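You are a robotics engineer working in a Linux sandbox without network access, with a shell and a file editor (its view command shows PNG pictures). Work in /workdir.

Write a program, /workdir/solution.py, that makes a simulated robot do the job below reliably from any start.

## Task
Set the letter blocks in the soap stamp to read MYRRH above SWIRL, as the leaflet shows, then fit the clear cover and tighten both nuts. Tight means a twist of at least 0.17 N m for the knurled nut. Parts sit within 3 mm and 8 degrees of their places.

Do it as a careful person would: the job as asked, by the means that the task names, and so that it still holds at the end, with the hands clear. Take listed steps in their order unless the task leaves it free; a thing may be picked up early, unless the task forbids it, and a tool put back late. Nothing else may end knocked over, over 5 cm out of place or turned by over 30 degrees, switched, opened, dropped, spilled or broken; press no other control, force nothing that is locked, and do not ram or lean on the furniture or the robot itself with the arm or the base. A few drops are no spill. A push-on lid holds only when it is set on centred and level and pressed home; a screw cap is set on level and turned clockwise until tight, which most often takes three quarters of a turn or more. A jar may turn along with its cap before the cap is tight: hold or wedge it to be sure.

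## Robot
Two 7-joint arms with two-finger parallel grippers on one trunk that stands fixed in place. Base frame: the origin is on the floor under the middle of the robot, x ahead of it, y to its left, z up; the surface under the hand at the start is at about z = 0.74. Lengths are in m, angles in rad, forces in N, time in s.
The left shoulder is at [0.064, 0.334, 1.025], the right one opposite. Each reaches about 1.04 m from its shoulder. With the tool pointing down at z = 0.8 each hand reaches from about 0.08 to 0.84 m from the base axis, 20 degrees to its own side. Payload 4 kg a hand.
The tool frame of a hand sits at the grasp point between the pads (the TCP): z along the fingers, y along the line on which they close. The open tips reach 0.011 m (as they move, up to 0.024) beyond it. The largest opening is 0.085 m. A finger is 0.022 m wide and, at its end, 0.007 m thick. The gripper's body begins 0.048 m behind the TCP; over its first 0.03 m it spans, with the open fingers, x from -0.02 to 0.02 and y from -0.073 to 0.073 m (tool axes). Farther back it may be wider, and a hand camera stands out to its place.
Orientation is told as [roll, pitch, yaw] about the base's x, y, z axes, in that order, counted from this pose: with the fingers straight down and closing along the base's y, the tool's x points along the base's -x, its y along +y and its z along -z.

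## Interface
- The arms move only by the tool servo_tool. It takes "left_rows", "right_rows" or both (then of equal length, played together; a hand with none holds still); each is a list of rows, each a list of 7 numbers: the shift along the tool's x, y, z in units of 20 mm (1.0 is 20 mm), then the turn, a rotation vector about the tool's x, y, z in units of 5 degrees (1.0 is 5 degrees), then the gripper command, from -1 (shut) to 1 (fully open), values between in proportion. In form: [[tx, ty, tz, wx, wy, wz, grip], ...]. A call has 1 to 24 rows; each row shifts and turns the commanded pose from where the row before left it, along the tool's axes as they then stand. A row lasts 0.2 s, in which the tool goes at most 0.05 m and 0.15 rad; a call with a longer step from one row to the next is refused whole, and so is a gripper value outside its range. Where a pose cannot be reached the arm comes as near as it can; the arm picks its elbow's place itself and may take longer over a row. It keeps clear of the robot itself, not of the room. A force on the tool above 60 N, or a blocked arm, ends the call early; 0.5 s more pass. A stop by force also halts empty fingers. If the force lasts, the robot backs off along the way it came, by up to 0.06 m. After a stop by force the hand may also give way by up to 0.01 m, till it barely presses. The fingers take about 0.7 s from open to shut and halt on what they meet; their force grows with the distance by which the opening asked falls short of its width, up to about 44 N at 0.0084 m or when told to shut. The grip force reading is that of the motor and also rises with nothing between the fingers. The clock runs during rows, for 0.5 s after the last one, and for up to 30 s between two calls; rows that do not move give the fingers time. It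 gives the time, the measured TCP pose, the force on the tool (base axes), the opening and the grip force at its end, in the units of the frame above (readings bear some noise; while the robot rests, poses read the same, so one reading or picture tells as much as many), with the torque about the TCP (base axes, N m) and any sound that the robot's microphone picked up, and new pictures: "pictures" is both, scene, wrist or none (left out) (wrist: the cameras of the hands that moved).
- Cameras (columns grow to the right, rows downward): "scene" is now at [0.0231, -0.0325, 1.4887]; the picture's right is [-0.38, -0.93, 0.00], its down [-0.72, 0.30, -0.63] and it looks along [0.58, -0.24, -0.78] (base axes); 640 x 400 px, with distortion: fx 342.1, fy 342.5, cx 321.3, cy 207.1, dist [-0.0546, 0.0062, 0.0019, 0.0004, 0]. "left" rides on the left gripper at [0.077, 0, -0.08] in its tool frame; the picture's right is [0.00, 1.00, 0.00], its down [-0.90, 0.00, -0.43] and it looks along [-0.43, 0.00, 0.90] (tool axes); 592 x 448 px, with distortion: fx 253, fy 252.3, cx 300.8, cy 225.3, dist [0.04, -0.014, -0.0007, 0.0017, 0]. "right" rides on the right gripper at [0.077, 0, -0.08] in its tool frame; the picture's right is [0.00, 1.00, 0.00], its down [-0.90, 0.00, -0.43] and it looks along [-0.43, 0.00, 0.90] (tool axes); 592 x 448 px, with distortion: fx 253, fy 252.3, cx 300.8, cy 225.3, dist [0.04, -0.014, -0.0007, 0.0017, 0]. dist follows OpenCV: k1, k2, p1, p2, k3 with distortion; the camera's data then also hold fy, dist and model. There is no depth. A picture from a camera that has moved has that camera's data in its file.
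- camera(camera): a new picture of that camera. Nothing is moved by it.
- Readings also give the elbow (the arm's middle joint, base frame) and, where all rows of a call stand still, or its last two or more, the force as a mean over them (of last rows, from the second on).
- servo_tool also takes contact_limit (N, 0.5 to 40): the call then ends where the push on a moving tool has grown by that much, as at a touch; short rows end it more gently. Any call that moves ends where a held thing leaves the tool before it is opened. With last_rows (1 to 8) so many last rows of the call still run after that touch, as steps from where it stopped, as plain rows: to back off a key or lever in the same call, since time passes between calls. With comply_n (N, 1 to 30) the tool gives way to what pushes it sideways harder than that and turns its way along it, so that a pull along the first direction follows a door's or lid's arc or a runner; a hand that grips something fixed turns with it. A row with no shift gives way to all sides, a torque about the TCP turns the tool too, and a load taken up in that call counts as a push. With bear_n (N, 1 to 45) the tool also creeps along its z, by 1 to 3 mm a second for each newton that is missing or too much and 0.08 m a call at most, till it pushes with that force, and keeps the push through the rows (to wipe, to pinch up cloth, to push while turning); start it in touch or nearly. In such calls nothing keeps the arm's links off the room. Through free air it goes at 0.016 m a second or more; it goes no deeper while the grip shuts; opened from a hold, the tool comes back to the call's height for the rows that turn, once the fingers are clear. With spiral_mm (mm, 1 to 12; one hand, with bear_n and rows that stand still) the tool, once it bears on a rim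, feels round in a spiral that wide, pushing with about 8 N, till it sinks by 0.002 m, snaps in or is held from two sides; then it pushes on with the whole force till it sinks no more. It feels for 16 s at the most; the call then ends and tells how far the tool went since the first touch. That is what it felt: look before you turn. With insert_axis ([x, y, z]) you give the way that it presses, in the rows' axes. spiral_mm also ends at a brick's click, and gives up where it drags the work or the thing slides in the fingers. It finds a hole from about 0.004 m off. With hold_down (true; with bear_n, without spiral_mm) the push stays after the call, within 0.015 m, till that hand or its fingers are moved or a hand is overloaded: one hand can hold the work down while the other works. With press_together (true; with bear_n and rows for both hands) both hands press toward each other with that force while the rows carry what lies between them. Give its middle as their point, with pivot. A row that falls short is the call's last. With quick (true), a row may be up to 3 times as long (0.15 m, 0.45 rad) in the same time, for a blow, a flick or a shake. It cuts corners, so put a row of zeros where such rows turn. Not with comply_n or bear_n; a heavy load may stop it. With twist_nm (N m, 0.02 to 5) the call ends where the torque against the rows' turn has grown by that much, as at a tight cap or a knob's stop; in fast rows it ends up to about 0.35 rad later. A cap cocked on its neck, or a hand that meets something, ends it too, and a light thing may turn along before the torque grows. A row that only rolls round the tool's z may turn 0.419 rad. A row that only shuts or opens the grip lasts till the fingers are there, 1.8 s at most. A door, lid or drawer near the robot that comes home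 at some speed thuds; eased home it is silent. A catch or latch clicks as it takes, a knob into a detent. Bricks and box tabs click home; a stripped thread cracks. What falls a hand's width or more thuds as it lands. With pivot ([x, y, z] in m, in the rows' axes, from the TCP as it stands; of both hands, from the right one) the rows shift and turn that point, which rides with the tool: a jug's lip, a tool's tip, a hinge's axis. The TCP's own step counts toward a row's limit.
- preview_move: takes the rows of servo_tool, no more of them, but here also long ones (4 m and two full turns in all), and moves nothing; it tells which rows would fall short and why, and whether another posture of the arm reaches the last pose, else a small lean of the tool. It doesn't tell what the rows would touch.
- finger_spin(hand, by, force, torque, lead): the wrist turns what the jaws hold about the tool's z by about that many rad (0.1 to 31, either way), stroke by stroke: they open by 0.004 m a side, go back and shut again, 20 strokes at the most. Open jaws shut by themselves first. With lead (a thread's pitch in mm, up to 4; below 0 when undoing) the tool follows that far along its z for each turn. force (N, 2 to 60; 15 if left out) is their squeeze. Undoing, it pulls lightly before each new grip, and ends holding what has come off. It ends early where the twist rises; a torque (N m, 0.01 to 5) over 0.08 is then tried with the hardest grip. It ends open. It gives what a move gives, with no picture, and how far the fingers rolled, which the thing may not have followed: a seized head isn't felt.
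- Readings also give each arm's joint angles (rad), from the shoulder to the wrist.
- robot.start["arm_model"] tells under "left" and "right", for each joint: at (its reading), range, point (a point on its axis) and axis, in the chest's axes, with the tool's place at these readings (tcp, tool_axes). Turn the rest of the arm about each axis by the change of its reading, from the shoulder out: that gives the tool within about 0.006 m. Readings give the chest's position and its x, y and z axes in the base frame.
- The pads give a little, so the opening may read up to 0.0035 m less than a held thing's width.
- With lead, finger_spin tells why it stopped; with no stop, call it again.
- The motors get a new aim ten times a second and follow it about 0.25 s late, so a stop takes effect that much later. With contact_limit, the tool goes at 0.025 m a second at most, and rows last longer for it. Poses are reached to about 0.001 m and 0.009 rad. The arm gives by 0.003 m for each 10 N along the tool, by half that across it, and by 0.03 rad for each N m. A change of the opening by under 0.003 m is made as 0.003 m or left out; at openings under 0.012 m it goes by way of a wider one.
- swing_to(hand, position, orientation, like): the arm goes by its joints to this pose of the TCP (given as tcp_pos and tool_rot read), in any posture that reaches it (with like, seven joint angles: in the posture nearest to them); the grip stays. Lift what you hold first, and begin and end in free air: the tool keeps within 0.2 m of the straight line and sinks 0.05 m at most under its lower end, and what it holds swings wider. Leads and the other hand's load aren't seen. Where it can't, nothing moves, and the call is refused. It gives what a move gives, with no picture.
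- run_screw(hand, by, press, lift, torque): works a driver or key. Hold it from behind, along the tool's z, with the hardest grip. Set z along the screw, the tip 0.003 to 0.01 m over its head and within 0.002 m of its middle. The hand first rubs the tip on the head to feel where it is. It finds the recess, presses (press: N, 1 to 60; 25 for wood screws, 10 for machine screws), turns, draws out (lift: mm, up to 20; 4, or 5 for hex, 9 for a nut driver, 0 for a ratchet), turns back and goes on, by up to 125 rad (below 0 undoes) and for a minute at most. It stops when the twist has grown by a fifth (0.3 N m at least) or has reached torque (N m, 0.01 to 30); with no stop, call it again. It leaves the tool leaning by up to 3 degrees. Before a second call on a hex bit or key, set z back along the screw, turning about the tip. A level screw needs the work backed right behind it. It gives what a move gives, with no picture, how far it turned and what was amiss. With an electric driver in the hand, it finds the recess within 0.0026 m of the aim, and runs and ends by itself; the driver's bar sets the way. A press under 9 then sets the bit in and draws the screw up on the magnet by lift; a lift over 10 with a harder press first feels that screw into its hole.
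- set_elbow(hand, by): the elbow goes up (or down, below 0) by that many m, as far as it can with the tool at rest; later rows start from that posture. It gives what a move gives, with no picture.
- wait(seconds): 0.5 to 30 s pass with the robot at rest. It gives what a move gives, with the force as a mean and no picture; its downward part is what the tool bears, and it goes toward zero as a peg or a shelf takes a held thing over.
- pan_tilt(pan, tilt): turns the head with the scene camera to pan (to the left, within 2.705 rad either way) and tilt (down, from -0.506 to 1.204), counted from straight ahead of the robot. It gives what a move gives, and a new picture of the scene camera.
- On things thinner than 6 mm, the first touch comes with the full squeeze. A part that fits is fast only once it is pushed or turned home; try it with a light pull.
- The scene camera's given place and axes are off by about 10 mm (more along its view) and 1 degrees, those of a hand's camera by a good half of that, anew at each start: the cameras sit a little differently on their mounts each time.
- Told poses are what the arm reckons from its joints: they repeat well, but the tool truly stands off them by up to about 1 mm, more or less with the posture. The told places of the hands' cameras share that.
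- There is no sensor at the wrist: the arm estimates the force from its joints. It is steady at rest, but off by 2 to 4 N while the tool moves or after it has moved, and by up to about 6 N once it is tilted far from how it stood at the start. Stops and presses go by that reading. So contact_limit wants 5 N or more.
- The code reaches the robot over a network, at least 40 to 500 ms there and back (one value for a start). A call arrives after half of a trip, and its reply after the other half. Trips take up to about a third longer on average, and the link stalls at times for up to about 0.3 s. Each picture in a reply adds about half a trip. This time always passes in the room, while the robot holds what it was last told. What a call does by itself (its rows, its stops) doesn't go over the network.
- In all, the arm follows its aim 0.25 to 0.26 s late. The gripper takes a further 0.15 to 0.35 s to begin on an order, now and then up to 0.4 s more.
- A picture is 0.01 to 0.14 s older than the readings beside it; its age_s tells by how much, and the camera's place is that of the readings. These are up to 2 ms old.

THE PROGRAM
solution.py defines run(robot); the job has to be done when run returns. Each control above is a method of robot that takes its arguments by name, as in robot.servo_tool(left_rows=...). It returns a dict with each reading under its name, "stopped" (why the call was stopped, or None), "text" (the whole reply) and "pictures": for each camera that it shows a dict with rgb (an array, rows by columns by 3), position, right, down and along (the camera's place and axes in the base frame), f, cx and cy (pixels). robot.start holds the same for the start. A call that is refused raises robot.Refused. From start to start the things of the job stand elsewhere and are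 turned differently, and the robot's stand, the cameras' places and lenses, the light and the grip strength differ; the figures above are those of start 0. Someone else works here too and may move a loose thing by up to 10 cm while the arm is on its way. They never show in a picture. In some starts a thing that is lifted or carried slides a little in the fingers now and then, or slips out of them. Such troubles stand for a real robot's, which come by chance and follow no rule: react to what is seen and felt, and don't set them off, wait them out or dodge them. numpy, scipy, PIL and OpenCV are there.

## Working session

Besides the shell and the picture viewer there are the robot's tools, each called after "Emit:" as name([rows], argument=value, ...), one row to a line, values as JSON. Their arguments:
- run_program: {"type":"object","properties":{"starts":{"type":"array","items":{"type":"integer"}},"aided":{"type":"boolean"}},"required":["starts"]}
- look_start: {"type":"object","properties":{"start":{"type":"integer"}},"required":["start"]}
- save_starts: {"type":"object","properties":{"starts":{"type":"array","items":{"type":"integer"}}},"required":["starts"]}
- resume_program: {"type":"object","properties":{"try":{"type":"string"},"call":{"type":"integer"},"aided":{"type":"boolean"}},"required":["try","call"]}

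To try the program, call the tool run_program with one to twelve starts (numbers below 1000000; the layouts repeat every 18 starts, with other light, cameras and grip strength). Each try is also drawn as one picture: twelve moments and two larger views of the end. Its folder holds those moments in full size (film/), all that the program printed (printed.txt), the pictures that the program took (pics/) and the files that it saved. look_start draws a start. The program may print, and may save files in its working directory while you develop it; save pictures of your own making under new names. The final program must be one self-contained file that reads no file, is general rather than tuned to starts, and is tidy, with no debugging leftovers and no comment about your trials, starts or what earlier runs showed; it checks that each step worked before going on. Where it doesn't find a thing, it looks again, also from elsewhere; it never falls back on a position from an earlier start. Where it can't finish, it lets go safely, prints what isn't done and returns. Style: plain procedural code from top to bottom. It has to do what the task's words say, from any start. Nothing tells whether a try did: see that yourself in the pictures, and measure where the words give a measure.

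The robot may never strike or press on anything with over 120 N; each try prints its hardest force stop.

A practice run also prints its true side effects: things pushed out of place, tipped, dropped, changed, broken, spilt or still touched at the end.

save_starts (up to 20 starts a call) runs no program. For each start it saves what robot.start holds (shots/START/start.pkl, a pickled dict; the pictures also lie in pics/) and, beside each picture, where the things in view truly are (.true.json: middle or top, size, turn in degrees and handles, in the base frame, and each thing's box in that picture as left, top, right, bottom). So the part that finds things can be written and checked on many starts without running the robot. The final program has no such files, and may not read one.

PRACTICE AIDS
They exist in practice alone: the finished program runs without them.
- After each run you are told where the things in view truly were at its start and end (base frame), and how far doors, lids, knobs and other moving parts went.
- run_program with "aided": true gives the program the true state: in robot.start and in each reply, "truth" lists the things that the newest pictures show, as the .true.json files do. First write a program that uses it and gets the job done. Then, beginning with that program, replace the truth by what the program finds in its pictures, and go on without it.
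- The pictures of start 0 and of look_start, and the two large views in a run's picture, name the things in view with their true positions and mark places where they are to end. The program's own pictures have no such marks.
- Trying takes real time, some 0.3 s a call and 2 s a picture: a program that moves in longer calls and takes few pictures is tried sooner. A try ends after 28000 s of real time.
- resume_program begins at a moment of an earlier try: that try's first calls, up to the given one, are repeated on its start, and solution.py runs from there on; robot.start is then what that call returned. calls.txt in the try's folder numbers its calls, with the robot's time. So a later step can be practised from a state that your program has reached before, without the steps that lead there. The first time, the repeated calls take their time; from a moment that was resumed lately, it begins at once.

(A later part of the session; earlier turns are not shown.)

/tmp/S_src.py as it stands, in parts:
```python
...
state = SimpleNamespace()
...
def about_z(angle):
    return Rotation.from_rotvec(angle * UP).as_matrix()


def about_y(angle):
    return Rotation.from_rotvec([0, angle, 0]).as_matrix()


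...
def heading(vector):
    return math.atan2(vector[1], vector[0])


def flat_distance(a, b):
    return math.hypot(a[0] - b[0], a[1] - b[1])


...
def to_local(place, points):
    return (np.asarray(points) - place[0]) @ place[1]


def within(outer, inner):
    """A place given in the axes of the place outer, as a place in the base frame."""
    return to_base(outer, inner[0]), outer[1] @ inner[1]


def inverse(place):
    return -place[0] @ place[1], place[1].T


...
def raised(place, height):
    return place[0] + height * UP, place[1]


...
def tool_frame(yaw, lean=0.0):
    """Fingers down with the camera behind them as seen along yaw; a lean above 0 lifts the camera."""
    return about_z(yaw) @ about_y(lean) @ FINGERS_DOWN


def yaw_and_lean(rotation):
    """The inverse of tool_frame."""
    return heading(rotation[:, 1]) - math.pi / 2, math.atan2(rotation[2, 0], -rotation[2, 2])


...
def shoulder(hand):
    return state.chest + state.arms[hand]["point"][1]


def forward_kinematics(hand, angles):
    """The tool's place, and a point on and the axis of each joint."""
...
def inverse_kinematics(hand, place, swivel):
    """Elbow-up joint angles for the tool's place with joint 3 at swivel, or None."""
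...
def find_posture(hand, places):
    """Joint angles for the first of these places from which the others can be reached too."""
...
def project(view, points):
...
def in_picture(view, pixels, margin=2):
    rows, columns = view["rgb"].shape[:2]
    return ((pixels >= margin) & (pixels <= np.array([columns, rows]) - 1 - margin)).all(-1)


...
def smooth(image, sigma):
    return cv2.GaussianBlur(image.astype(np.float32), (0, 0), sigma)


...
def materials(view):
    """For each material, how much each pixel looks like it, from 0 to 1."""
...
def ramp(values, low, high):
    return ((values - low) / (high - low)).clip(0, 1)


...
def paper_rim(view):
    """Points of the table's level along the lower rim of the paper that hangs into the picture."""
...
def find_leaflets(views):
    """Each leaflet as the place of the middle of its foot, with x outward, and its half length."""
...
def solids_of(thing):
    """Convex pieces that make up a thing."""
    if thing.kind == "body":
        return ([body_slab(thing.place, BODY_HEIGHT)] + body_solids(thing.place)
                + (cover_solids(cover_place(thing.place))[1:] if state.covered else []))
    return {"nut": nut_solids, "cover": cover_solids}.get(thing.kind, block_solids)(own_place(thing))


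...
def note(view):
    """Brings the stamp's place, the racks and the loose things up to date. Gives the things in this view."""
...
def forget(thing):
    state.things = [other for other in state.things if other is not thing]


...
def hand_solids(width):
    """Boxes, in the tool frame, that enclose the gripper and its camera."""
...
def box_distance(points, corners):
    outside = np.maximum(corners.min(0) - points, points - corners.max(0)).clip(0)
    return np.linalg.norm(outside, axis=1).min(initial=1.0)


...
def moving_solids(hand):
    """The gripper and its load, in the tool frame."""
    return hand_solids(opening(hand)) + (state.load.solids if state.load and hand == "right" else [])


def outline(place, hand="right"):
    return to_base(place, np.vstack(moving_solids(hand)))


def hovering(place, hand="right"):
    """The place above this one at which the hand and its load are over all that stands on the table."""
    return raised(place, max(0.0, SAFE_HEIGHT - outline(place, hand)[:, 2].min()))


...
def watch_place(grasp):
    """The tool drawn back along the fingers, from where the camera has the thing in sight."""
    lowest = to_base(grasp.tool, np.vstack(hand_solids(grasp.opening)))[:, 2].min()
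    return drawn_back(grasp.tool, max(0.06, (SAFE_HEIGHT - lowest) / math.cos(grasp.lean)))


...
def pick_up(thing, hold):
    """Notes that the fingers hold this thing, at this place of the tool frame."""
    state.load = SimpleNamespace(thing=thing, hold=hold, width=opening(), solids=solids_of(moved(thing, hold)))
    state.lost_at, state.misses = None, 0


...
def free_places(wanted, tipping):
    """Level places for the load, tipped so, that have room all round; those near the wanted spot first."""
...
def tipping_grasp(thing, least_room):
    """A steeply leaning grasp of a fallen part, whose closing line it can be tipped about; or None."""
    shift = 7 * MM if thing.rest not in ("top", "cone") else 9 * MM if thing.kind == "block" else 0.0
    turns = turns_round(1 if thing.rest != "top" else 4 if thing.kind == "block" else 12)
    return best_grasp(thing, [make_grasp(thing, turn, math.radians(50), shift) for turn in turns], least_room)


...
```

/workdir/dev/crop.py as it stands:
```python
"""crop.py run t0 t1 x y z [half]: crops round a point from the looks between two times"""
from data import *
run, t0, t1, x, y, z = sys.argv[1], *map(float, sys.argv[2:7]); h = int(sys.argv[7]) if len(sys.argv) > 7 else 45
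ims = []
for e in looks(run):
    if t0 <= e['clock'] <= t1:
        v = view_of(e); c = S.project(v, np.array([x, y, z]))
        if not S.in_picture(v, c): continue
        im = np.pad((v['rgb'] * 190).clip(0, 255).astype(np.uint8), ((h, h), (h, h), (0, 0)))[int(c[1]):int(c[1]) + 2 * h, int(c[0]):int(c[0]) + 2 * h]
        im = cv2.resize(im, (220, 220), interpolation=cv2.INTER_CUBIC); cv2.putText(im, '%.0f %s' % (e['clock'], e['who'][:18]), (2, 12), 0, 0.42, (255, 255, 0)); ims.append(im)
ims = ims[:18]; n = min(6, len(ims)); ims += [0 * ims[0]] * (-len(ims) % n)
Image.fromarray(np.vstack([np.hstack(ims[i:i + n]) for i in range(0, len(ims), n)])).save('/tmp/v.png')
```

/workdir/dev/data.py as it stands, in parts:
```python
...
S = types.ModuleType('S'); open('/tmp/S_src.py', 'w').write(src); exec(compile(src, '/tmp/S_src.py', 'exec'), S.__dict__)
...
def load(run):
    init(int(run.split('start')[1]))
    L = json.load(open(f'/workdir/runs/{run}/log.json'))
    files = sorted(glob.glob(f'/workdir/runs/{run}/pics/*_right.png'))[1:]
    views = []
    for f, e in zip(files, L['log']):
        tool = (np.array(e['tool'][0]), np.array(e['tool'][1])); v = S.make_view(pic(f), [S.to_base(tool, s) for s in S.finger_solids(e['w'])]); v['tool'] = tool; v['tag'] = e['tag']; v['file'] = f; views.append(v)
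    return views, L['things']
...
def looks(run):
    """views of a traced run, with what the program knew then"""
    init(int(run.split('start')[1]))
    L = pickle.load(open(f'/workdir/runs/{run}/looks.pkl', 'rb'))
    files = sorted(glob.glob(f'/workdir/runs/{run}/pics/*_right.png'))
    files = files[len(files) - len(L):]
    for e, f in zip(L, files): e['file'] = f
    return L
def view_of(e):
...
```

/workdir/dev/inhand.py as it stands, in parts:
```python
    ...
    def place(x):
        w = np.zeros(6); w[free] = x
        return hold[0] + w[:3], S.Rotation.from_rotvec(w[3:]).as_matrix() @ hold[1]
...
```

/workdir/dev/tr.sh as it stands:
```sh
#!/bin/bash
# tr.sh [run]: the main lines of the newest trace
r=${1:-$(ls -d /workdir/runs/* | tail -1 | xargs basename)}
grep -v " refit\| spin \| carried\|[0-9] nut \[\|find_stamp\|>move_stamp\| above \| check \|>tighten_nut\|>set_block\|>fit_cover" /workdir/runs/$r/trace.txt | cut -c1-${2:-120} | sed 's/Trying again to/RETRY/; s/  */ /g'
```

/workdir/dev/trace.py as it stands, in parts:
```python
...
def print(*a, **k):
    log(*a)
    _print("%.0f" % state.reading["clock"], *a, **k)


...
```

View /tmp/v.png

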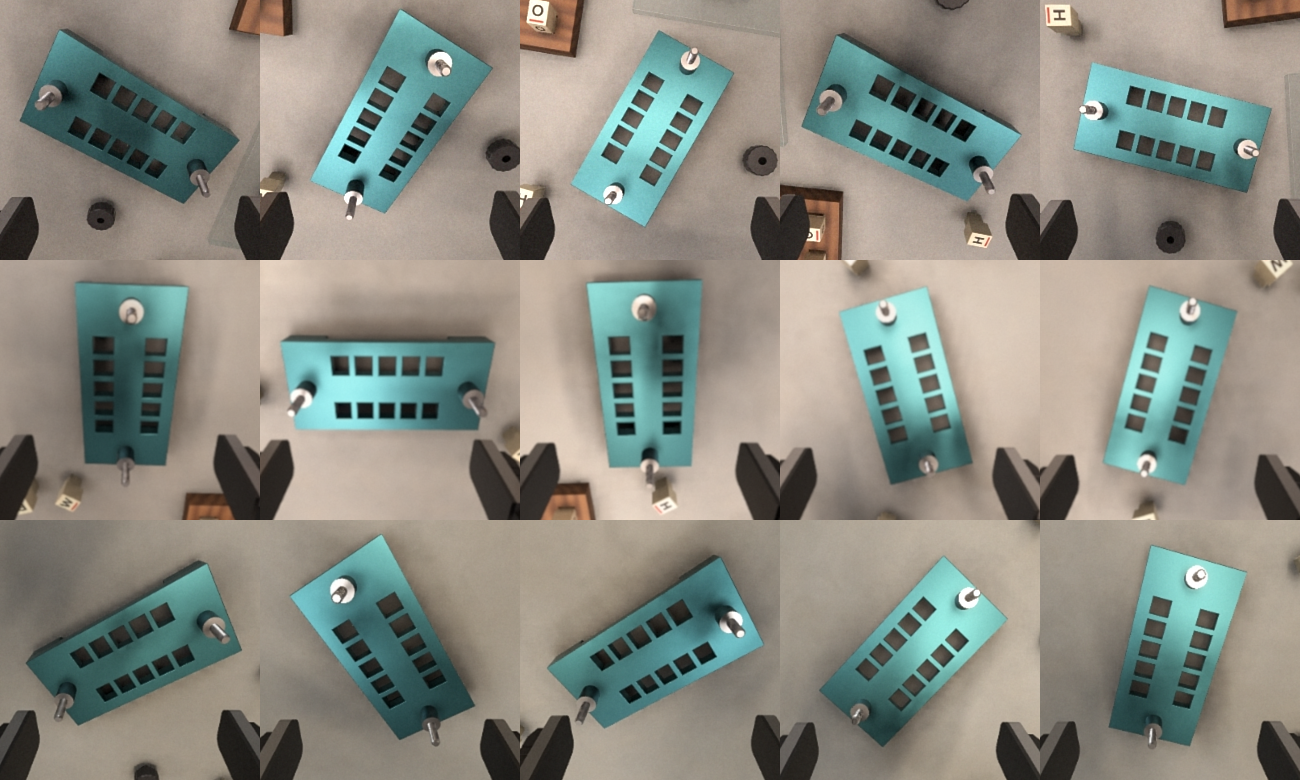

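```bash
cd /workdir/dev; cat > t44.py <<'EOF'
from data import *
ims=[]
for run in ('039_start18','039_start21'):
    L=looks(run)
    e=[e for e in L if e['things']][0]
    ph=[t for t in e['things'] if t.rest!='upright'][0]; print(run,ph.place[0].round(3),round(ph.score,2))
    last=max(x['clock'] for x in L if any(t.rest!='upright' for t in x['things'])); print('kept till',last)
    for x in L:
        if 'get_to_know' in x['who'] and 'views_of' not in x['who']:
            x=dict(x,errors=e['errors']); v=view_of(x); c=S.project(v,ph.place[0]).astype(int)
            if S.in_picture(v,c) and S.flat_distance(v['position'],ph.place[0])<0.19:
                cr=lambda im:cv2.resize(np.pad(im,((50,50),(50,50),(0,0)))[c[1]:c[1]+100,c[0]:c[0]+100],(200,200))
                ims.append(np.vstack([cr(pic(x['file'])['rgb']),cr(np.dstack([S.materials(v)['cream']*255]*3).astype(np.uint8))]))
Image.fromarray(np.hstack(ims[:7])).save('/tmp/v.png')
EOF
python3 t44.py; for r in 19 20 22 23 27; do ./tr.sh 039_start$r 130 | grep -B2 -A2 "did not close"; echo; done; ./tr.sh 039_start22 130 | awk '$1<215'
```

```text
039_start18 [0.784 0.122 0.748] 0.81
kept till 773.0
039_start21 [0.786 0.073 0.748] 0.83
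kept till 767.5
 102.3 down [ 0.4 -0.2 1.3] [-0.6, 1.1, -0.5]
 105.8 >take block Y upright [ 0.6847 -0.6839 0.7685] 77 s0.91 turn 4.71 lean 0.00 room 0.061
 123.6 RETRY set Y in socket 2: the fingers did not close on the part as they should.
 141.8 >take block Y upright [ 0.6433 -0.6453 0.7685] 77 s0.94 turn 3.14 lean 0.00 room 0.031
 153.3 STOPPED stopped in row 24 (right hand): the held thing left the tool; the commanded pose is now the measured one [0.5747, 

 160.2 RETRY set Y in socket 2: the part slipped out of the fingers.
 182.3 >take block Y upright [ 0.52 -0.4297 0.7685] -177 s0.95 turn 1.57 lean 0.00 room 0.009
 194.3 RETRY set Y in socket 2: the fingers did not close on the part as they should.
 214.0 >take block Y upright [ 0.5685 -0.4678 0.7685] -176 s0.92 turn 0.00 lean 0.00 room 0.024
 239.0 down [-0.4 0.7 -0. ] [0.4, -0.1, 1.3]

 260.9 high carry
 288.2 >take block R upright [ 0.4455 -0.4001 0.7685] 0 s0.95 turn 3.14 lean 0.00 room 0.036
 296.9 RETRY set R in socket 3: the fingers did not close on the part as they should.
 305.6 >take block R upright [ 0.4797 -0.3476 0.7685] 0 s0.97 turn 3.14 lean 0.00 room 0.010
 322.7 down [-0.1 0. 0.8] [-0.4, 0.5, -1.0]

 202.8 down [0.4 0. 1.2] [0.3, -2.0, 3.1]
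 207.5 >take block R upright [ 0.4452 -0.3608 0.7685] -33 s0.96 turn 0.00 lean 0.00 room 0.063
 233.5 RETRY set R in socket 4: the fingers did not close on the part as they should.
 251.4 >take block R upright [ 0.7849 -0.5433 0.7685] -6 s0.94 turn 3.14 lean 0.20 room 0.029
 264.1 >put_down block

 73.6 things HILMRRRSWY AENOTU [('nut', 'upright'), ('nut', 'upright'), ('cover', 'upright')]
 73.6 >take block M upright [ 0.6005 -0.2718 0.7685] 94 s0.92 turn 3.14 lean 0.00 room 0.025
 93.0 RETRY set M in socket 1: the fingers did not close on the part as they should.
 108.5 >take block M upright [ 0.5802 -0.3453 0.7685] 94 s0.94 turn 3.14 lean 0.00 room 0.009
 138.0 down [-0.2 -0.3 1.1] [1.1, 0.7, 0.3]

 69.2 calibrate 5 0.13
 69.2 errors [ 1.7 -2.6 -7.6 -2.2 -1.5 -3. 1.4] body upright [ 0.5385 -0.4088 0.758 ] -90 s1.00 [(array([ 0.755, -0.413, 0.
 69.2 things HILMRRRWY AENOTU [('nut', 'upright'), ('cover', 'upright'), ('nut', 'upright'), ('block', 'face')]
 69.2 >raise_up block face [ 0.5273 -0.7239 0.749 ] -148 s0.96
 83.1 >take block face [ 0.5281 -0.7236 0.749 ] -146 s0.97 turn 4.71 lean 0.00 room 0.008
 92.5 >put_down block
 113.1 >raise_up block face [ 0.3869 -0.5604 0.749 ] 89 s0.98
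 114.8 >take block face [ 0.3868 -0.5604 0.749 ] 88 s0.98 turn 0.00 lean 0.87 room 0.015
 128.1 >put_down block
 128.1 high carry
 154.8 >take block M upright [ 0.4224 -0.2117 0.7685] -12 s0.95 turn 3.14 lean 0.00 room 0.058
 175.2 down [0.5 0.3 0.6] [0.9, -0.4, 0.2]
 178.8 >take block Y upright [ 0.4562 -0.5405 0.7685] -123 s0.95 turn 3.14 lean 0.00 room 0.029
 197.3 down [-0.2 0.1 0.5] [-1.3, 1.3, -0.5]
 200.9 >take block R upright [ 0.4547 -0.4336 0.7685] -84 s0.95 turn 3.14 lean 0.00 room 0.024
 204.0 >rescue ('block', array([ 0.455, -0.434, 0.768]))
 209.2 >raise_up block face [ 0.4838 -0.4304 0.749 ] 5 s0.98
 210.9 >take block face [ 0.4841 -0.4304 0.749 ] 5 s0.98 turn 3.14 lean 0.00 room 0.011
```

View /tmp/v.png

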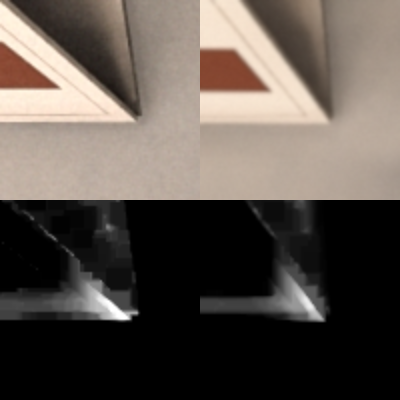

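```bash
cd /workdir/dev; sed -n '68,135p' ../src/p3.py; python3 crop.py 039_start22 60 210 0.465 -0.433 0.755 60; grep -n "carried\|>take\|>put\|high" ../runs/039_start22/trace.txt | head -14 | cut -c1-170
```

```text
# ---------------------------------------------------------------- the leaflets

def paper_rim(view):
    """Points of the table's level along the lower rim of the paper that hangs into the picture."""
    paper = closed((materials(view)["paper"] > 0.5).astype(np.uint8), 7)
    _, labels, stats, _ = cv2.connectedComponentsWithStats(paper)
    paper = np.isin(labels, 1 + np.flatnonzero((stats[1:, 1] < 3) & (stats[1:, 4] > 400)))
    rim = [on_level(view, (column, np.flatnonzero(paper[:, column])[-1] + 1), TABLE)
           for column in range(0, paper.shape[1], 2) if paper[:, column].any()]
    return [point for point in rim if abs(point[1] - view["position"][1]) < 0.27]


def find_leaflets(views):
    """Each leaflet as the place of the middle of its foot, with x outward, and its half length."""
    points, leaflets = np.array([point for view in views for point in paper_rim(view)]), []
    while len(points) > 12:
        lines = []
        for angle in np.radians(np.arange(-12, 12.1, 0.5)):
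            depths = points @ about_z(angle)[:, 0]
            near = np.abs(depths[:, None] - depths) < 3 * MM
            lines.append((near.sum(1).max(), angle, near[near.sum(1).argmax()]))
        _, angle, on_line = max(lines, key=lambda line: line[0])
        local = points @ about_z(angle)
        along = np.sort(local[on_line, 1])
        run = max(np.split(along, np.flatnonzero(np.diff(along) > 0.05) + 1), key=len)
        if len(run) < 12 or run[-1] - run[0] < 0.03:
            break
        middle = about_z(angle) @ [np.median(local[on_line, 0]), (run[0] + run[-1]) / 2, TABLE]
        leaflets.append(((middle, about_z(angle)), (run[-1] - run[0]) / 2))
        points = points[(local[:, 1] < run[0] - 0.09) | (local[:, 1] > run[-1] + 0.09)]
    return leaflets


def leaflet_clearance(points):
    """How far each point stays from the leaning leaflets; below 0 it lies behind one."""
    clearance = np.ones(len(points))
    for foot, half_length in state.leaflets:
        x, y, z = to_local(foot, points).T
        ahead = z * math.sin(LEAFLET_LEAN) - x * math.cos(LEAFLET_LEAN)
        clearance = np.minimum(clearance, np.maximum(ahead, np.abs(y) - half_length))
    return clearance


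def behind_leaflet(view, point):
    """Whether the ray to this point meets a leaflet, so that what it shows is only printed."""
    ray = (point - view["position"]) * (view["position"][2] - TABLE) / (view["position"][2] - point[2])
    return (leaflet_clearance(view["position"] + np.linspace(0, 1, 30)[:, None] * ray) < 0).any()


# ---------------------------------------------------------------- finding the body, and the camera by it

def body_parts(body):
    sockets = [to_base(body, rectangle(SOCKET_LENGTH, SOCKET_WIDTH) + socket) for socket in SOCKETS]
    return [(body_slab(body, 12 * MM), 1)] + [(solid, 0) for solid in sockets + body_solids(body)]


def match_body(view, guess, reach, turns):
    """Looks for the body around a guess. Gives its place, the share of its edges that fit, and these."""
    teal = materials(view)["teal"]
    for cell, reach, turns in ((2 * MM, reach, turns), (1 * MM, 4 * MM, range(-6, 7, 2))):
        _, guess = best_match(view, teal, lambda place: silhouette(
            view, place, body_parts(place), 0.088, 0.052, cell), guess, reach, np.radians(turns), cell)
    return fit_body(view, right_way_round(view, guess))


def right_way_round(view, body):
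10:   83.1 >take block  face [ 0.5281 -0.7236  0.749 ] -146 s0.97 turn 4.71 lean 0.00 room 0.008
11:   92.5 >put_down block
12:   99.8 carried 26 [ 0.4  0.3 -0.6] 0.001 z 0.81 0.787 [ 0.3  0.3  0.4  0.  -0.5  0.2  0.5]
14:  114.8 >take block  face [ 0.3868 -0.5604  0.749 ] 88 s0.98 turn 0.00 lean 0.87 room 0.015
15:  128.1 >put_down block
16:  128.1 high carry
17:  154.8 >take block M upright [ 0.4224 -0.2117  0.7685] -12 s0.95 turn 3.14 lean 0.00 room 0.058
18:  170.2 carried 22 [-0.5  0.5 -0. ] 0.002 z 0.831 0.831 [ 0.2  0.1  0.3  0.  -0.3  0.   0.2]
25:  178.8 >take block Y upright [ 0.4562 -0.5405  0.7685] -123 s0.95 turn 3.14 lean 0.00 room 0.029
26:  192.3 carried 16 [ 0.   0.1 -0. ] 0.004 z 0.826 0.826 [ 0.1  0.1  0.1  0.  -0.1 -0.   0.1]
33:  200.9 >take block R upright [ 0.4547 -0.4336  0.7685] -84 s0.95 turn 3.14 lean 0.00 room 0.024
36:  210.9 >take block  face [ 0.4841 -0.4304  0.749 ] 5 s0.98 turn 3.14 lean 0.00 room 0.011
37:  219.0 >put_down block
38:  219.0 high carry
```

View /tmp/v.png

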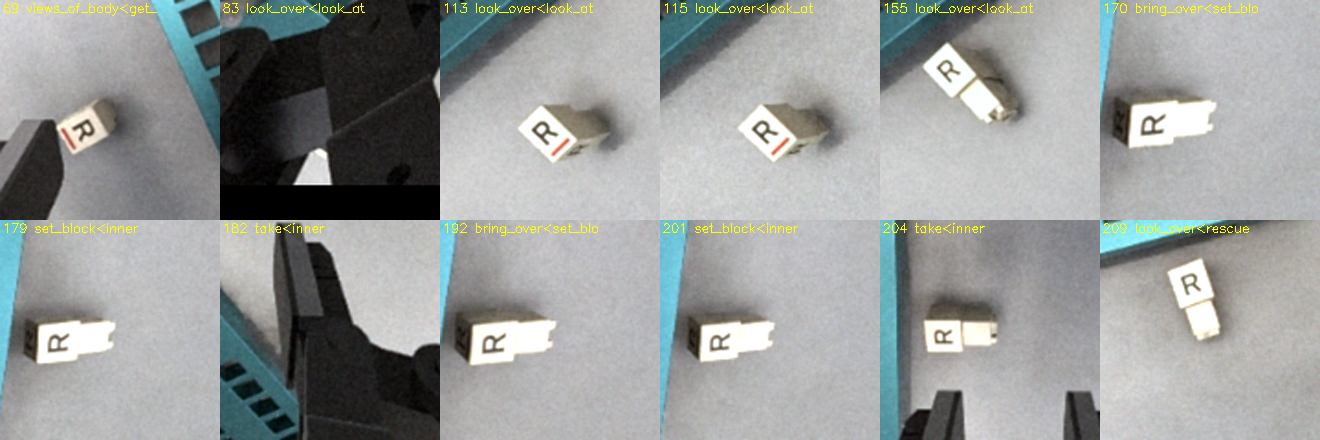

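```bash
cd /workdir/dev; head -c 1500 ../runs/039_start22/calls.txt; echo; awk '{print substr($0,1,330)}' ../runs/039_start22/calls.txt | sed -n '40,62p'; ls ../runs/039_start22 | head -40 | tr '\n' ' '
```

```text
1 7.6 s swing_to
2 14.2 s swing_to
3 14.3 s camera
4 16.7 s swing_to
5 16.8 s camera
6 19.8 s swing_to
7 19.9 s camera
8 22.1 s swing_to
9 22.1 s camera
10 24.4 s swing_to
11 24.4 s camera
12 26.6 s swing_to
13 26.7 s camera
14 28.6 s swing_to
15 28.6 s camera
16 30.9 s swing_to
17 31.0 s camera
18 33.1 s swing_to
19 33.1 s camera
20 38.5 s swing_to
21 38.6 s camera
22 44.0 s swing_to
23 44.1 s camera
24 48.7 s swing_to
25 48.8 s camera
26 58.0 s swing_to
27 58.1 s camera
28 69.2 s swing_to
29 69.3 s camera
30 83.1 s swing_to
31 83.1 s camera
32 85.7 s servo_tool
33 88.3 s swing_to
34 89.5 s servo_tool
35 91.3 s servo_tool
36 92.5 s servo_tool
37 98.2 s servo_tool
38 99.8 s servo_tool
39 102.8 s servo_tool
40 104.2 s servo_tool
41 105.8 s servo_tool
42 109.5 s swing_to
43 113.1 s swing_to
44 113.2 s camera
45 114.8 s swing_to
46 114.9 s camera
47 117.0 s servo_tool
48 120.4 s swing_to
49 123.6 s swing_to
50 125.3 s servo_tool
51 126.9 s servo_tool
52 128.1 s servo_tool
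53 129.8 s servo_tool
54 133.9 s swing_to
55 137.1 s swing_to
56 142.5 s servo_tool
57 145.9 s servo_tool
58 147.3 s servo_tool
59 148.9 s servo_tool
60 151.8 s swing_to
61 154.8 s swing_to
62 154.8 s camera
63 156.8 s servo_tool
64 159.8 s swing_to
65 159.8 s camera
66 161.6 s servo_tool
67 163.3 s servo_tool
68 164.7 s servo_tool
69 170.2 s servo_tool
70 170.2 s camera
71 171.9 s servo_tool
72 175.2 s servo_tool
73 176.4 s servo_tool
74 177.8 s servo_tool
75 178.8 s servo_tool
76 178.8 s camera
77 180.3 s ser
40 104.2 s servo_tool
41 105.8 s servo_tool
42 109.5 s swing_to
43 113.1 s swing_to
44 113.2 s camera
45 114.8 s swing_to
46 114.9 s camera
47 117.0 s servo_tool
48 120.4 s swing_to
49 123.6 s swing_to
50 125.3 s servo_tool
51 126.9 s servo_tool
52 128.1 s servo_tool
53 129.8 s servo_tool
54 133.9 s swing_to
55 137.1 s swing_to
56 142.5 s servo_tool
57 145.9 s servo_tool
58 147.3 s servo_tool
59 148.9 s servo_tool
60 151.8 s swing_to
61 154.8 s swing_to
62 154.8 s camera
calls.txt film film.png looks.pkl pics printed.txt solution.py state_0069.2.pkl state_0178.8.pkl state_0200.9.pkl state_0303.4.pkl state_0326.2.pkl state_0378.4.pkl state_0401.8.pkl state_0428.1.pkl state_0454.2.pkl state_0561.8.pkl state_0585.7.pkl state_0628.0.pkl state_0648.5.pkl state_0679.0.pkl state_0965.5.pkl trace.txt ways.pkl 
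```

```bash
cd /workdir/dev; cat > t45.py <<'EOF'
from data import *
import zlib
L=looks('039_start22')
e=[e for e in L if abs(e['clock']-114.8)<0.2][0]; v=view_of(e); S.state.racks=pickle.loads(zlib.decompress(open('../runs/039_start22/state_0069.2.pkl','rb').read()))['racks']
found=S.note(v)
for t in S.state.things: print(t.kind,t.letter,t.rest,t.place[0].round(3)) if t.place[0][0]<0.5 else 0
th=[t for t in found if t.rest!='upright'][0]
S.state.reading['right_tcp_pos']=e['tool'][0]
g=S.tipping_grasp(th,0.003); print('grasp',g.tool[0].round(3),np.degrees(S.yaw_and_lean(g.tool[1])).round())
S.forget(th); S.state.reading['right_width']=0.0156
S.state.reading['right_tcp_pos']=g.tool[0]; S.state.reading['right_tool_rot']=S.Rotation.from_matrix(g.tool[1]@S.FINGERS_DOWN).as_euler('xyz')
S.pick_up(th,S.within(S.inverse(g.tool),th.place))
tip=S.about_y(-np.pi/2)@S.about_z(-g.turn)
R=[t for t in S.state.things if t.letter=='R' and t.place[0][0]<0.5 and t.place[0][1]>-0.5][0]
pts=np.vstack(S.solids_of(R))
for i,(place,tool) in enumerate(S.free_places(g.tool[0],tip)):
    ok=S.find_posture('right',[S.raised(tool,0.065),tool]) is not None
    if ok: print(place[0].round(3),np.degrees(S.yaw_and_lean(tool[1])).round(),tool[0].round(3),'R in tool',S.to_local(tool,R.place[0]).round(3),[round(S.box_distance(S.to_local(tool,pts),s),3) for s in S.hand_solids(0.024)]); 
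    if i>6: break
e=[e for e in L if abs(e['clock']-159.8)<0.2][0]
print([(t.letter,t.place[0].round(3),round(np.degrees(S.heading(t.place[1][:,0])))) for t in e['things'] if t.letter=='S'])
EOF
python3 t45.py; ls ../runs/039_start22/film
```

```text
block Y upright [ 0.456 -0.541  0.768]
block R upright [ 0.455 -0.434  0.768]
block I upright [ 0.472 -0.112  0.768]
block R upright [ 0.405 -0.728  0.768]
block M upright [ 0.422 -0.212  0.768]
block L upright [ 0.432 -0.322  0.768]
block  face [ 0.387 -0.56   0.749]
grasp [ 0.387 -0.545  0.767] [89. 50.]
[ 0.385 -0.54   0.759] [ 90. -40.] [ 0.385 -0.558  0.775] R in tool [-0.091 -0.07   0.085] [np.float64(0.118), np.float64(0.101), np.float64(0.115), np.float64(0.135), np.float64(0.165)]
[ 0.385 -0.54   0.759] [ 60. -40.] [ 0.376 -0.555  0.775] R in tool [-0.107 -0.007  0.098] [np.float64(0.111), np.float64(0.11), np.float64(0.13), np.float64(0.151), np.float64(0.178)]
[ 0.385 -0.54   0.759] [-240.  -40.] [ 0.394 -0.555  0.775] R in tool [-0.053 -0.114  0.053] [np.float64(0.124), np.float64(0.095), np.float64(0.094), np.float64(0.099), np.float64(0.145)]
[ 0.385 -0.54   0.759] [ 30. -40.] [ 0.37  -0.549  0.775] R in tool [-0.096  0.057  0.089] [np.float64(0.102), np.float64(0.117), np.float64(0.117), np.float64(0.138), np.float64(0.168)]
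[ 0.385 -0.54   0.759] [-120.  -40.] [ 0.394 -0.525  0.775] R in tool [ 0.088  0.007 -0.066] [np.float64(0.082), np.float64(0.083), np.float64(0.064), np.float64(0.057), np.float64(0.01)]
[ 0.385 -0.56   0.759] [ 90. -40.] [ 0.385 -0.578  0.775] R in tool [-0.106 -0.07   0.097] [np.float64(0.134), np.float64(0.119), np.float64(0.134), np.float64(0.153), np.float64(0.181)]
[ 0.385 -0.56   0.759] [ 60. -40.] [ 0.376 -0.575  0.775] R in tool [-0.12   0.003  0.109] [np.float64(0.127), np.float64(0.128), np.float64(0.147), np.float64(0.167), np.float64(0.193)]
[ 0.385 -0.56   0.759] [-240.  -40.] [ 0.394 -0.575  0.775] R in tool [-0.066 -0.124  0.064] [np.float64(0.14), np.float64(0.113), np.float64(0.113), np.float64(0.117), np.float64(0.16)]
[('S', array([ 0.386, -0.54 ,  0.768]), 180)]
00_0s.png
01_38s.png
02_98s.png
03_127s.png
04_180s.png
05_258s.png
06_366s.png
07_508s.png
08_702s.png
09_919s.png
10_1116s.png
11_1290s.png
```

```bash
cd /workdir/dev; python3 -c "
from PIL import Image
a=Image.open('../runs/039_start22/film/03_127s.png'); b=Image.open('../runs/039_start22/film/02_98s.png'); print(a.size)
c=Image.new('RGB',(a.size[0]*2,a.size[1])); c.paste(b,(0,0)); c.paste(a,(a.size[0],0)); c.save('/tmp/v.png')"; cat >> t45.py <<'EOF'
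print('---')
S.state.reading['right_width']=0.0156
def show(a,b,name):
    Z=[]
    for q in np.linspace(a,b,15):
        p=S.forward_kinematics('right',q)[0]; c=S.outline(p); Z.append((c[:,2].min(),min(S.box_distance(S.to_local(p,pts),s) for s in S.moving_solids('right'))))
    print(name,np.array(Z).round(3).T)
q0=S.find_posture('right',[S.watch_place(g),g.tool,S.raised(g.tool,0.07)])
h0=S.hovering(g.tool); q0=S.inverse_kinematics('right',h0,q0[2])
place,tool=next(S.free_places(g.tool[0],tip))
q1=S.find_posture('right',[S.hovering(tool),tool])
d=S.find_posture('right',[(np.array([0.5,S.shoulder('right')[1],0.96]),S.tool_frame(np.pi))]); d[6]=(q0[6]+q1[6])/2
print(q0.round(2),d.round(2),q1.round(2))
show(q0,q1,'direct'); show(q0,d,'to detour'); show(d,q1,'from detour')
EOF
python3 t45.py | sed -n '/---/,$p'
```

```text
(640, 400)
---
[ 0.83  1.1   1.2   2.27 -0.41  0.27 -1.17] [ 0.2   0.39  0.3   1.66 -0.13  1.1  -0.58] [-0.43  1.01  0.9   1.54 -0.87  1.74  0.  ]
direct [[0.81  0.792 0.776 0.761 0.747 0.736 0.728 0.723 0.723 0.726 0.734 0.746
  0.763 0.785 0.81 ]
 [0.079 0.071 0.066 0.065 0.065 0.066 0.068 0.071 0.077 0.088 0.091 0.099
  0.1   0.101 0.113]]
to detour [[0.81  0.789 0.772 0.761 0.753 0.751 0.753 0.761 0.773 0.789 0.808 0.832
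  0.858 0.887 0.918]
 [0.079 0.066 0.051 0.035 0.016 0.015 0.002 0.    0.01  0.03  0.056 0.083
  0.112 0.143 0.173]]
from detour [[0.918 0.903 0.891 0.88  0.87  0.861 0.854 0.847 0.841 0.835 0.83  0.825
  0.82  0.815 0.81 ]
 [0.173 0.149 0.128 0.112 0.1   0.09  0.082 0.076 0.074 0.075 0.079 0.085
  0.092 0.101 0.113]]
```

View /tmp/v.png

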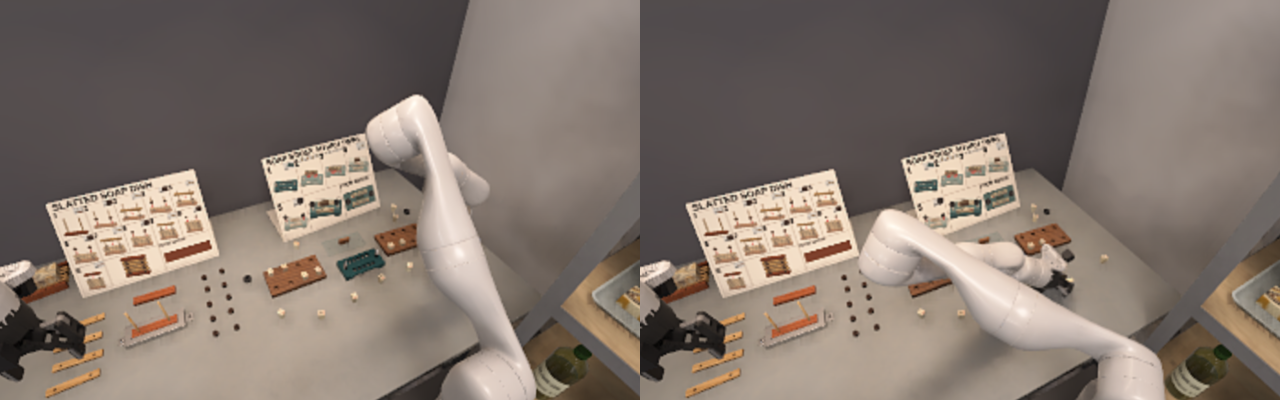

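```bash
cd /workdir; for d in runs/0[0-3]*; do [ -f $d/printed.txt ] || continue; grep -q FORCED $d/solution.py 2>/dev/null && continue; grep -h "Trying again.*\(slipped\|did not close\)" $d/printed.txt | sed "s|^|${d#runs/} |"; done | cut -c1-110 | awk '{print $1,$2,$6,$7,$8,$(NF-4),$(NF-3)}' | column -c 200; python3 - <<'EOF'
import pickle
R=pickle.load(open('/tmp/R41.pkl','rb'))
print([(r[0][2:],r[1],r[3][1][0]) for r in R if r[3][1][1]=='top'])
EOF
```

```text
[('7_start11', 688, 0.91), ('7_start11', 692, 0.92), ('7_start17', 409, 0.93), ('7_start17', 413, 0.97), ('7_start17', 434, 0.97), ('7_start17', 436, 0.98), ('8_start11', 378, 0.96), ('8_start15', 328, 0.95), ('8_start15', 335, 0.95), ('8_start17', 301, 0.97), ('8_start17', 872, 0.97), ('8_start4', 161, 0.92), ('8_start4', 163, 0.91), ('8_start4', 183, 0.91), ('8_start4', 185, 0.92)]bash: column: command not found
```

```bash
cd /workdir; n=0; for d in runs/0[0-3]*; do [ -f $d/printed.txt ] || continue; grep -q FORCED $d/solution.py 2>/dev/null && continue; grep -h "Trying again.*\(slipped\)" $d/printed.txt | sed "s|^|${d#runs/} |"; done | awk '{printf "%s %s %s %s %s; ", $1,$2,$6,$7,$9}'; echo; grep -h "left the tool" runs/03[6-8]*/trace.txt | wc -l;  grep -B1 -h "left the tool" runs/03[6-8]*/trace.txt | grep -v "^--" | cut -c1-75 | grep -v STOPPED
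```

```text
021_start0 Trying slipped out the; 021_start13 Trying slipped out the; 021_start4 Trying slipped out the; 027_start4 340 set W socket; 032_start13 384 set R socket; 032_start17 396 fit the the; 032_start17 472 tighten nut the; 039_start19 159 set Y socket; 039_start20 160 set Y socket; 039_start20 295 set R socket; 039_start20 325 set R socket; 039_start22 442 set W socket; 039_start24 104 set M socket; 039_start24 357 set H socket; 039_start24 426 set H socket; 039_start28 402 set L socket; 
14
  407.6 >take block H upright [ 0.4167 -0.1722  0.7685] -95 s0.94 turn 3.14
  512.0 >take cover  upright [ 0.6471 -0.4034  0.746 ] -91 s0.86 turn 3.14 
  555.9 >take block H upright [ 0.7171 -0.0878  0.7685] -1 s0.96 turn 0.00 
  741.8 >take block R upright [ 0.666  -0.5119  0.7685] -144 s0.97 turn 0.0
  862.1 nut [ 0.436 -0.281  0.756] upright 0 [0.92, 0.74, 0.63, 0.67]
  169.8 nut [ 0.7116 -0.4488  0.7523] rim 36 [0.29, 0.64, 0.7, 0.23]
  440.5 >take block R upright [ 0.5708 -0.6364  0.7685] -76 s0.95 turn 3.14
  469.5 >take block R upright [ 0.5373 -0.5759  0.7685] -56 s0.96 turn 0.00
  715.2 high carry
  200.3 >take block Y upright [ 0.5922 -0.5954  0.7685] 87 s0.94 turn 0.00 
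  413.4 pinched [ 0.3878 -0.3409  0.7665] 0.0156
  729.0 >put_down block
 1027.8 >take block L upright [0.4374 0.0238 0.7685] 91 s0.95 turn 3.14 lea
 1050.4 >take block L upright [ 0.4317 -0.0362  0.7685] 58 s0.97 turn 3.14 
```

```bash
cd /workdir; grep -h " errors " runs/039*/trace.txt | sed 's/.*s1.00//; s/array//g; s/np.float64//g' | cut -c1-150; cd dev; cat > t46.py <<'EOF'
from data import *
ims=[]
for run in ('039_start18','039_start21'):
    L=looks(run); err=[e for e in L if e['things']][0]['errors']
    x=[e for e in L if 'get_to_know' in e['who'] and 'views_of' not in e['who']][-3]
    v=view_of(dict(x,errors=err)); print(np.array(S.paper_rim(v))[::6,:2].round(3).tolist())
    ims.append(np.hstack([pic(x['file'])['rgb'],np.dstack([S.materials(v)['paper']*255]*3).astype(np.uint8)])[:300])
Image.fromarray(np.vstack(ims)).save('/tmp/v.png')
EOF
python3 t46.py
```

```text
 [(([ 0.776, -0.246,  0.74 ]), (0.21))]
 [(([ 0.829, -0.295,  0.74 ]), (0.22)), (([0.824, 0.174, 0.74 ]), (0.06))]
 [(([ 0.768, -0.356,  0.74 ]), (0.22)), (([0.774, 0.122, 0.74 ]), (0.11))]
 [(([ 0.766, -0.323,  0.74 ]), (0.22))]
 [(([ 0.755, -0.413,  0.74 ]), (0.2)), (([0.778, 0.12 , 0.74 ]), (0.11))]
 [(([ 0.817, -0.34 ,  0.74 ]), (0.22)), (([0.823, 0.118, 0.74 ]), (0.1))]
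 [(([ 0.773, -0.212,  0.74 ]), (0.21))]
 [(([ 0.79 , -0.447,  0.74 ]), (0.21)), (([0.812, 0.053, 0.74 ]), (0.03))]
 [(([ 0.822, -0.27 ,  0.74 ]), (0.22))]
 [(([ 0.766, -0.17 ,  0.74 ]), (0.16))]
 [(([ 0.885, -0.271,  0.74 ]), (0.21)), (([0.879, 0.189, 0.74 ]), (0.02))]
 [(([ 0.829, -0.279,  0.74 ]), (0.22))]
[[0.889, -0.031], [0.776, -0.042], [0.776, -0.055], [0.776, -0.067], [0.777, -0.079], [0.777, -0.091], [0.777, -0.103], [0.777, -0.115], [0.778, -0.127], [0.778, -0.139], [0.778, -0.151], [0.778, -0.163], [0.778, -0.175], [0.778, -0.187], [0.779, -0.198], [0.779, -0.21], [0.779, -0.221], [0.779, -0.233], [0.78, -0.244], [0.779, -0.256], [0.779, -0.267], [0.779, -0.279], [0.779, -0.29], [0.779, -0.302]]
[[0.771, -0.123], [0.771, -0.136], [0.771, -0.149], [0.771, -0.161], [0.77, -0.174], [0.772, -0.186], [0.771, -0.199], [0.771, -0.211], [0.772, -0.223], [0.772, -0.236], [0.769, -0.249], [0.768, -0.261], [0.768, -0.273], [0.767, -0.286], [0.767, -0.298], [0.767, -0.31]]
```

View /tmp/v.png

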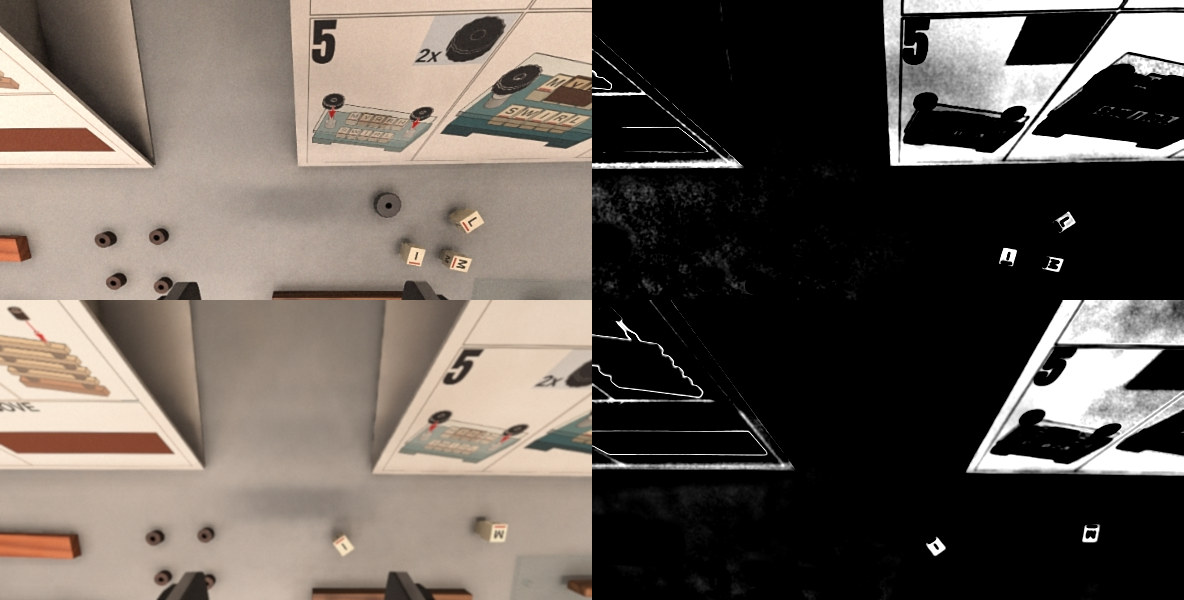

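```bash
cd /workdir/dev; cat > t47.py <<'EOF'
from data import *
for run in [os.path.basename(p) for p in sorted(glob.glob('/workdir/runs/03[689]*'),key=lambda p:int(p.split('start')[1])%18)]:
    L=looks(run); err=[e for e in L if e['things']][0]['errors']
    X=[e for e in L if 'get_to_know' in e['who'] and 'views_of' not in e['who']][-3:]
    V=[view_of(dict(x,errors=err)) for x in X]
    out=[]
    base=[S.materials(v)['paper'] for v in V]
    for lo in (None,1.25,1.35):
        for v,b in zip(V,base):
            red,green,blue=cv2.split(S.smooth(v['rgb'],0.8)); light=(red+green+blue)/3; warm=(red-blue)/(light+0.1)
            v['materials']['paper']=b if lo is None else np.maximum(b,S.ramp(light,lo,lo+0.1)*S.ramp(-warm,-0.2,-0.14))
        out.append(' '.join('%.3f[%.2f,%.2f]'%(f[0][0],f[0][1]-h,f[0][1]+h) for f,h in S.find_leaflets(V)).ljust(40))
    print(run[1:].ljust(10),'|'.join(out))
EOF
python3 t47.py
```

```text
39_start18 0.776[-0.46,-0.04]                      |0.776[-0.46,-0.04]                      |0.776[-0.46,-0.04]                      
36_start0  0.776[-0.46,-0.04]                      |0.776[-0.46,-0.04]                      |0.776[-0.46,-0.04]                      
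39_start19 0.829[-0.51,-0.08] 0.824[0.12,0.23]     |0.829[-0.51,-0.08] 0.824[0.12,0.23]     |0.829[-0.51,-0.08] 0.824[0.12,0.23]     
36_start1  0.830[-0.51,-0.09]                      |0.830[-0.51,-0.07] 0.826[0.12,0.23]     |0.830[-0.51,-0.07] 0.831[0.12,0.23]     
39_start20 0.769[-0.58,-0.15] 0.773[0.01,0.23]     |0.769[-0.58,-0.15] 0.773[0.01,0.23]     |0.769[-0.58,-0.15] 0.773[0.01,0.23]     
36_start2  0.768[-0.58,-0.14] 0.774[0.01,0.23]     |0.768[-0.58,-0.14] 0.774[0.01,0.23]     |0.768[-0.58,-0.14] 0.774[0.01,0.23]     
36_start3  0.766[-0.55,-0.11] 0.775[0.06,0.23]     |0.766[-0.55,-0.11] 0.775[0.06,0.23]     |0.766[-0.55,-0.11] 0.775[0.06,0.23]     
39_start21 0.766[-0.54,-0.11]                      |0.767[-0.55,-0.11] 0.775[0.07,0.23]     |0.766[-0.54,-0.11]                      
38_start4  0.756[-0.63,-0.32] 0.774[0.01,0.23]     |0.756[-0.63,-0.32] 0.774[0.01,0.23]     |0.756[-0.63,-0.32] 0.774[0.01,0.23]     
39_start22 0.753[-0.64,-0.21] 0.778[0.01,0.23]     |0.753[-0.64,-0.21] 0.777[0.01,0.23]     |0.753[-0.64,-0.21] 0.778[0.01,0.23]     
36_start4  0.756[-0.63,-0.32] 0.774[0.01,0.23]     |0.756[-0.63,-0.32] 0.774[0.01,0.23]     |0.756[-0.63,-0.32] 0.774[0.01,0.23]     
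39_start23 0.817[-0.56,-0.12] 0.823[0.02,0.22]     |0.817[-0.56,-0.12] 0.823[0.02,0.22]     |0.817[-0.56,-0.12] 0.823[0.02,0.22]     
36_start5  0.816[-0.57,-0.13] 0.827[0.01,0.23]     |0.816[-0.57,-0.13] 0.827[0.01,0.23]     |0.816[-0.57,-0.13] 0.827[0.01,0.23]     
36_start6  0.771[-0.42,0.00]                       |0.771[-0.42,0.00]                       |0.771[-0.42,0.00]                       
39_start24 0.773[-0.42,-0.00]                      |0.773[-0.42,-0.00]                      |0.773[-0.42,-0.00]                      
36_start7  0.787[-0.66,-0.32] 0.775[0.01,0.23]     |0.787[-0.66,-0.32] 0.775[0.01,0.23]     |0.787[-0.66,-0.32] 0.775[0.01,0.23]     
39_start25 0.790[-0.66,-0.24] 0.812[0.02,0.08]     |0.789[-0.66,-0.24] 0.781[0.02,0.23]     |0.790[-0.66,-0.24] 0.812[0.02,0.08]     
36_start8  0.822[-0.49,-0.07]                      |0.822[-0.49,-0.05]                      |0.822[-0.49,-0.05]                      
39_start26 0.822[-0.49,-0.05]                      |0.822[-0.49,-0.05]                      |0.822[-0.49,-0.05]                      
39_start27 0.766[-0.33,-0.01]                      |0.766[-0.33,-0.01]                      |0.766[-0.33,-0.01]                      
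36_start9  0.764[-0.34,-0.06]                      |0.764[-0.33,-0.05]                      |0.765[-0.33,-0.06]                      
39_start28 0.885[-0.48,-0.06] 0.879[0.17,0.21]     |0.885[-0.48,-0.06] 0.879[0.17,0.21]     |0.885[-0.48,-0.06] 0.879[0.17,0.21]     
38_start11 0.831[-0.50,-0.07] 0.829[0.11,0.23]     |0.831[-0.50,-0.07] 0.829[0.11,0.23]     |0.831[-0.50,-0.07] 0.829[0.11,0.23]     
39_start29 0.829[-0.50,-0.06]                      |0.829[-0.50,-0.06] 0.828[0.12,0.23]     |0.830[-0.50,-0.06] 0.831[0.12,0.23]     
38_start12 0.776[-0.55,-0.12]                      |0.775[-0.54,-0.08]                      |0.775[-0.54,-0.08]                      
38_start13 0.768[-0.50,-0.06]                      |0.768[-0.50,-0.06]                      |0.768[-0.50,-0.06]                      
38_start14 0.828[-0.55,-0.12] 0.826[0.07,0.23]     |0.828[-0.55,-0.12] 0.826[0.07,0.23]     |0.828[-0.55,-0.12] 0.826[0.07,0.23]     
38_start15 0.764[-0.53,-0.09] 0.774[0.06,0.23]     |0.764[-0.53,-0.09] 0.774[0.06,0.23]     |0.764[-0.53,-0.09] 0.774[0.06,0.23]     
38_start16 0.814[-0.38,0.02]                       |0.814[-0.38,0.02]                       |0.814[-0.38,0.02]                       
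38_start17 0.783[-0.58,-0.14]                      |0.783[-0.58,-0.14]                      |0.783[-0.58,-0.14]                      
```

```bash
cd /workdir/dev; cat > t46.py <<'EOF'
from data import *
ims=[]
for run in ('038_start4','036_start7','036_start9'):
    L=looks(run); err=[e for e in L if e['things']][0]['errors']
    row=[]
    for x in [e for e in L if 'get_to_know' in e['who'] and 'views_of' not in e['who']][-3:]:
        v=view_of(dict(x,errors=err)); im=pic(x['file'])['rgb'].copy()
        m=S.materials(v)['paper']>0.5
        im[m]=im[m]*[1,0.75,1]
        for p in S.paper_rim(v): cv2.circle(im,tuple(S.project(v,p).astype(int)),1,(255,0,0),-1)
        row.append(cv2.resize(im[:270],(444,202)))
        print(run,v['position'].round(2))
    ims.append(np.hstack(row))
Image.fromarray(np.vstack(ims)).save('/tmp/v.png')
EOF
python3 t46.py
```

```text
038_start4 [ 0.78 -0.04  1.02]
038_start4 [ 0.78 -0.32  1.02]
038_start4 [ 0.78 -0.59  1.02]
036_start7 [ 0.78 -0.04  1.01]
036_start7 [ 0.78 -0.32  1.01]
036_start7 [ 0.78 -0.59  1.01]
036_start9 [ 0.78 -0.05  1.01]
036_start9 [ 0.78 -0.33  1.01]
036_start9 [ 0.78 -0.6   1.01]
```

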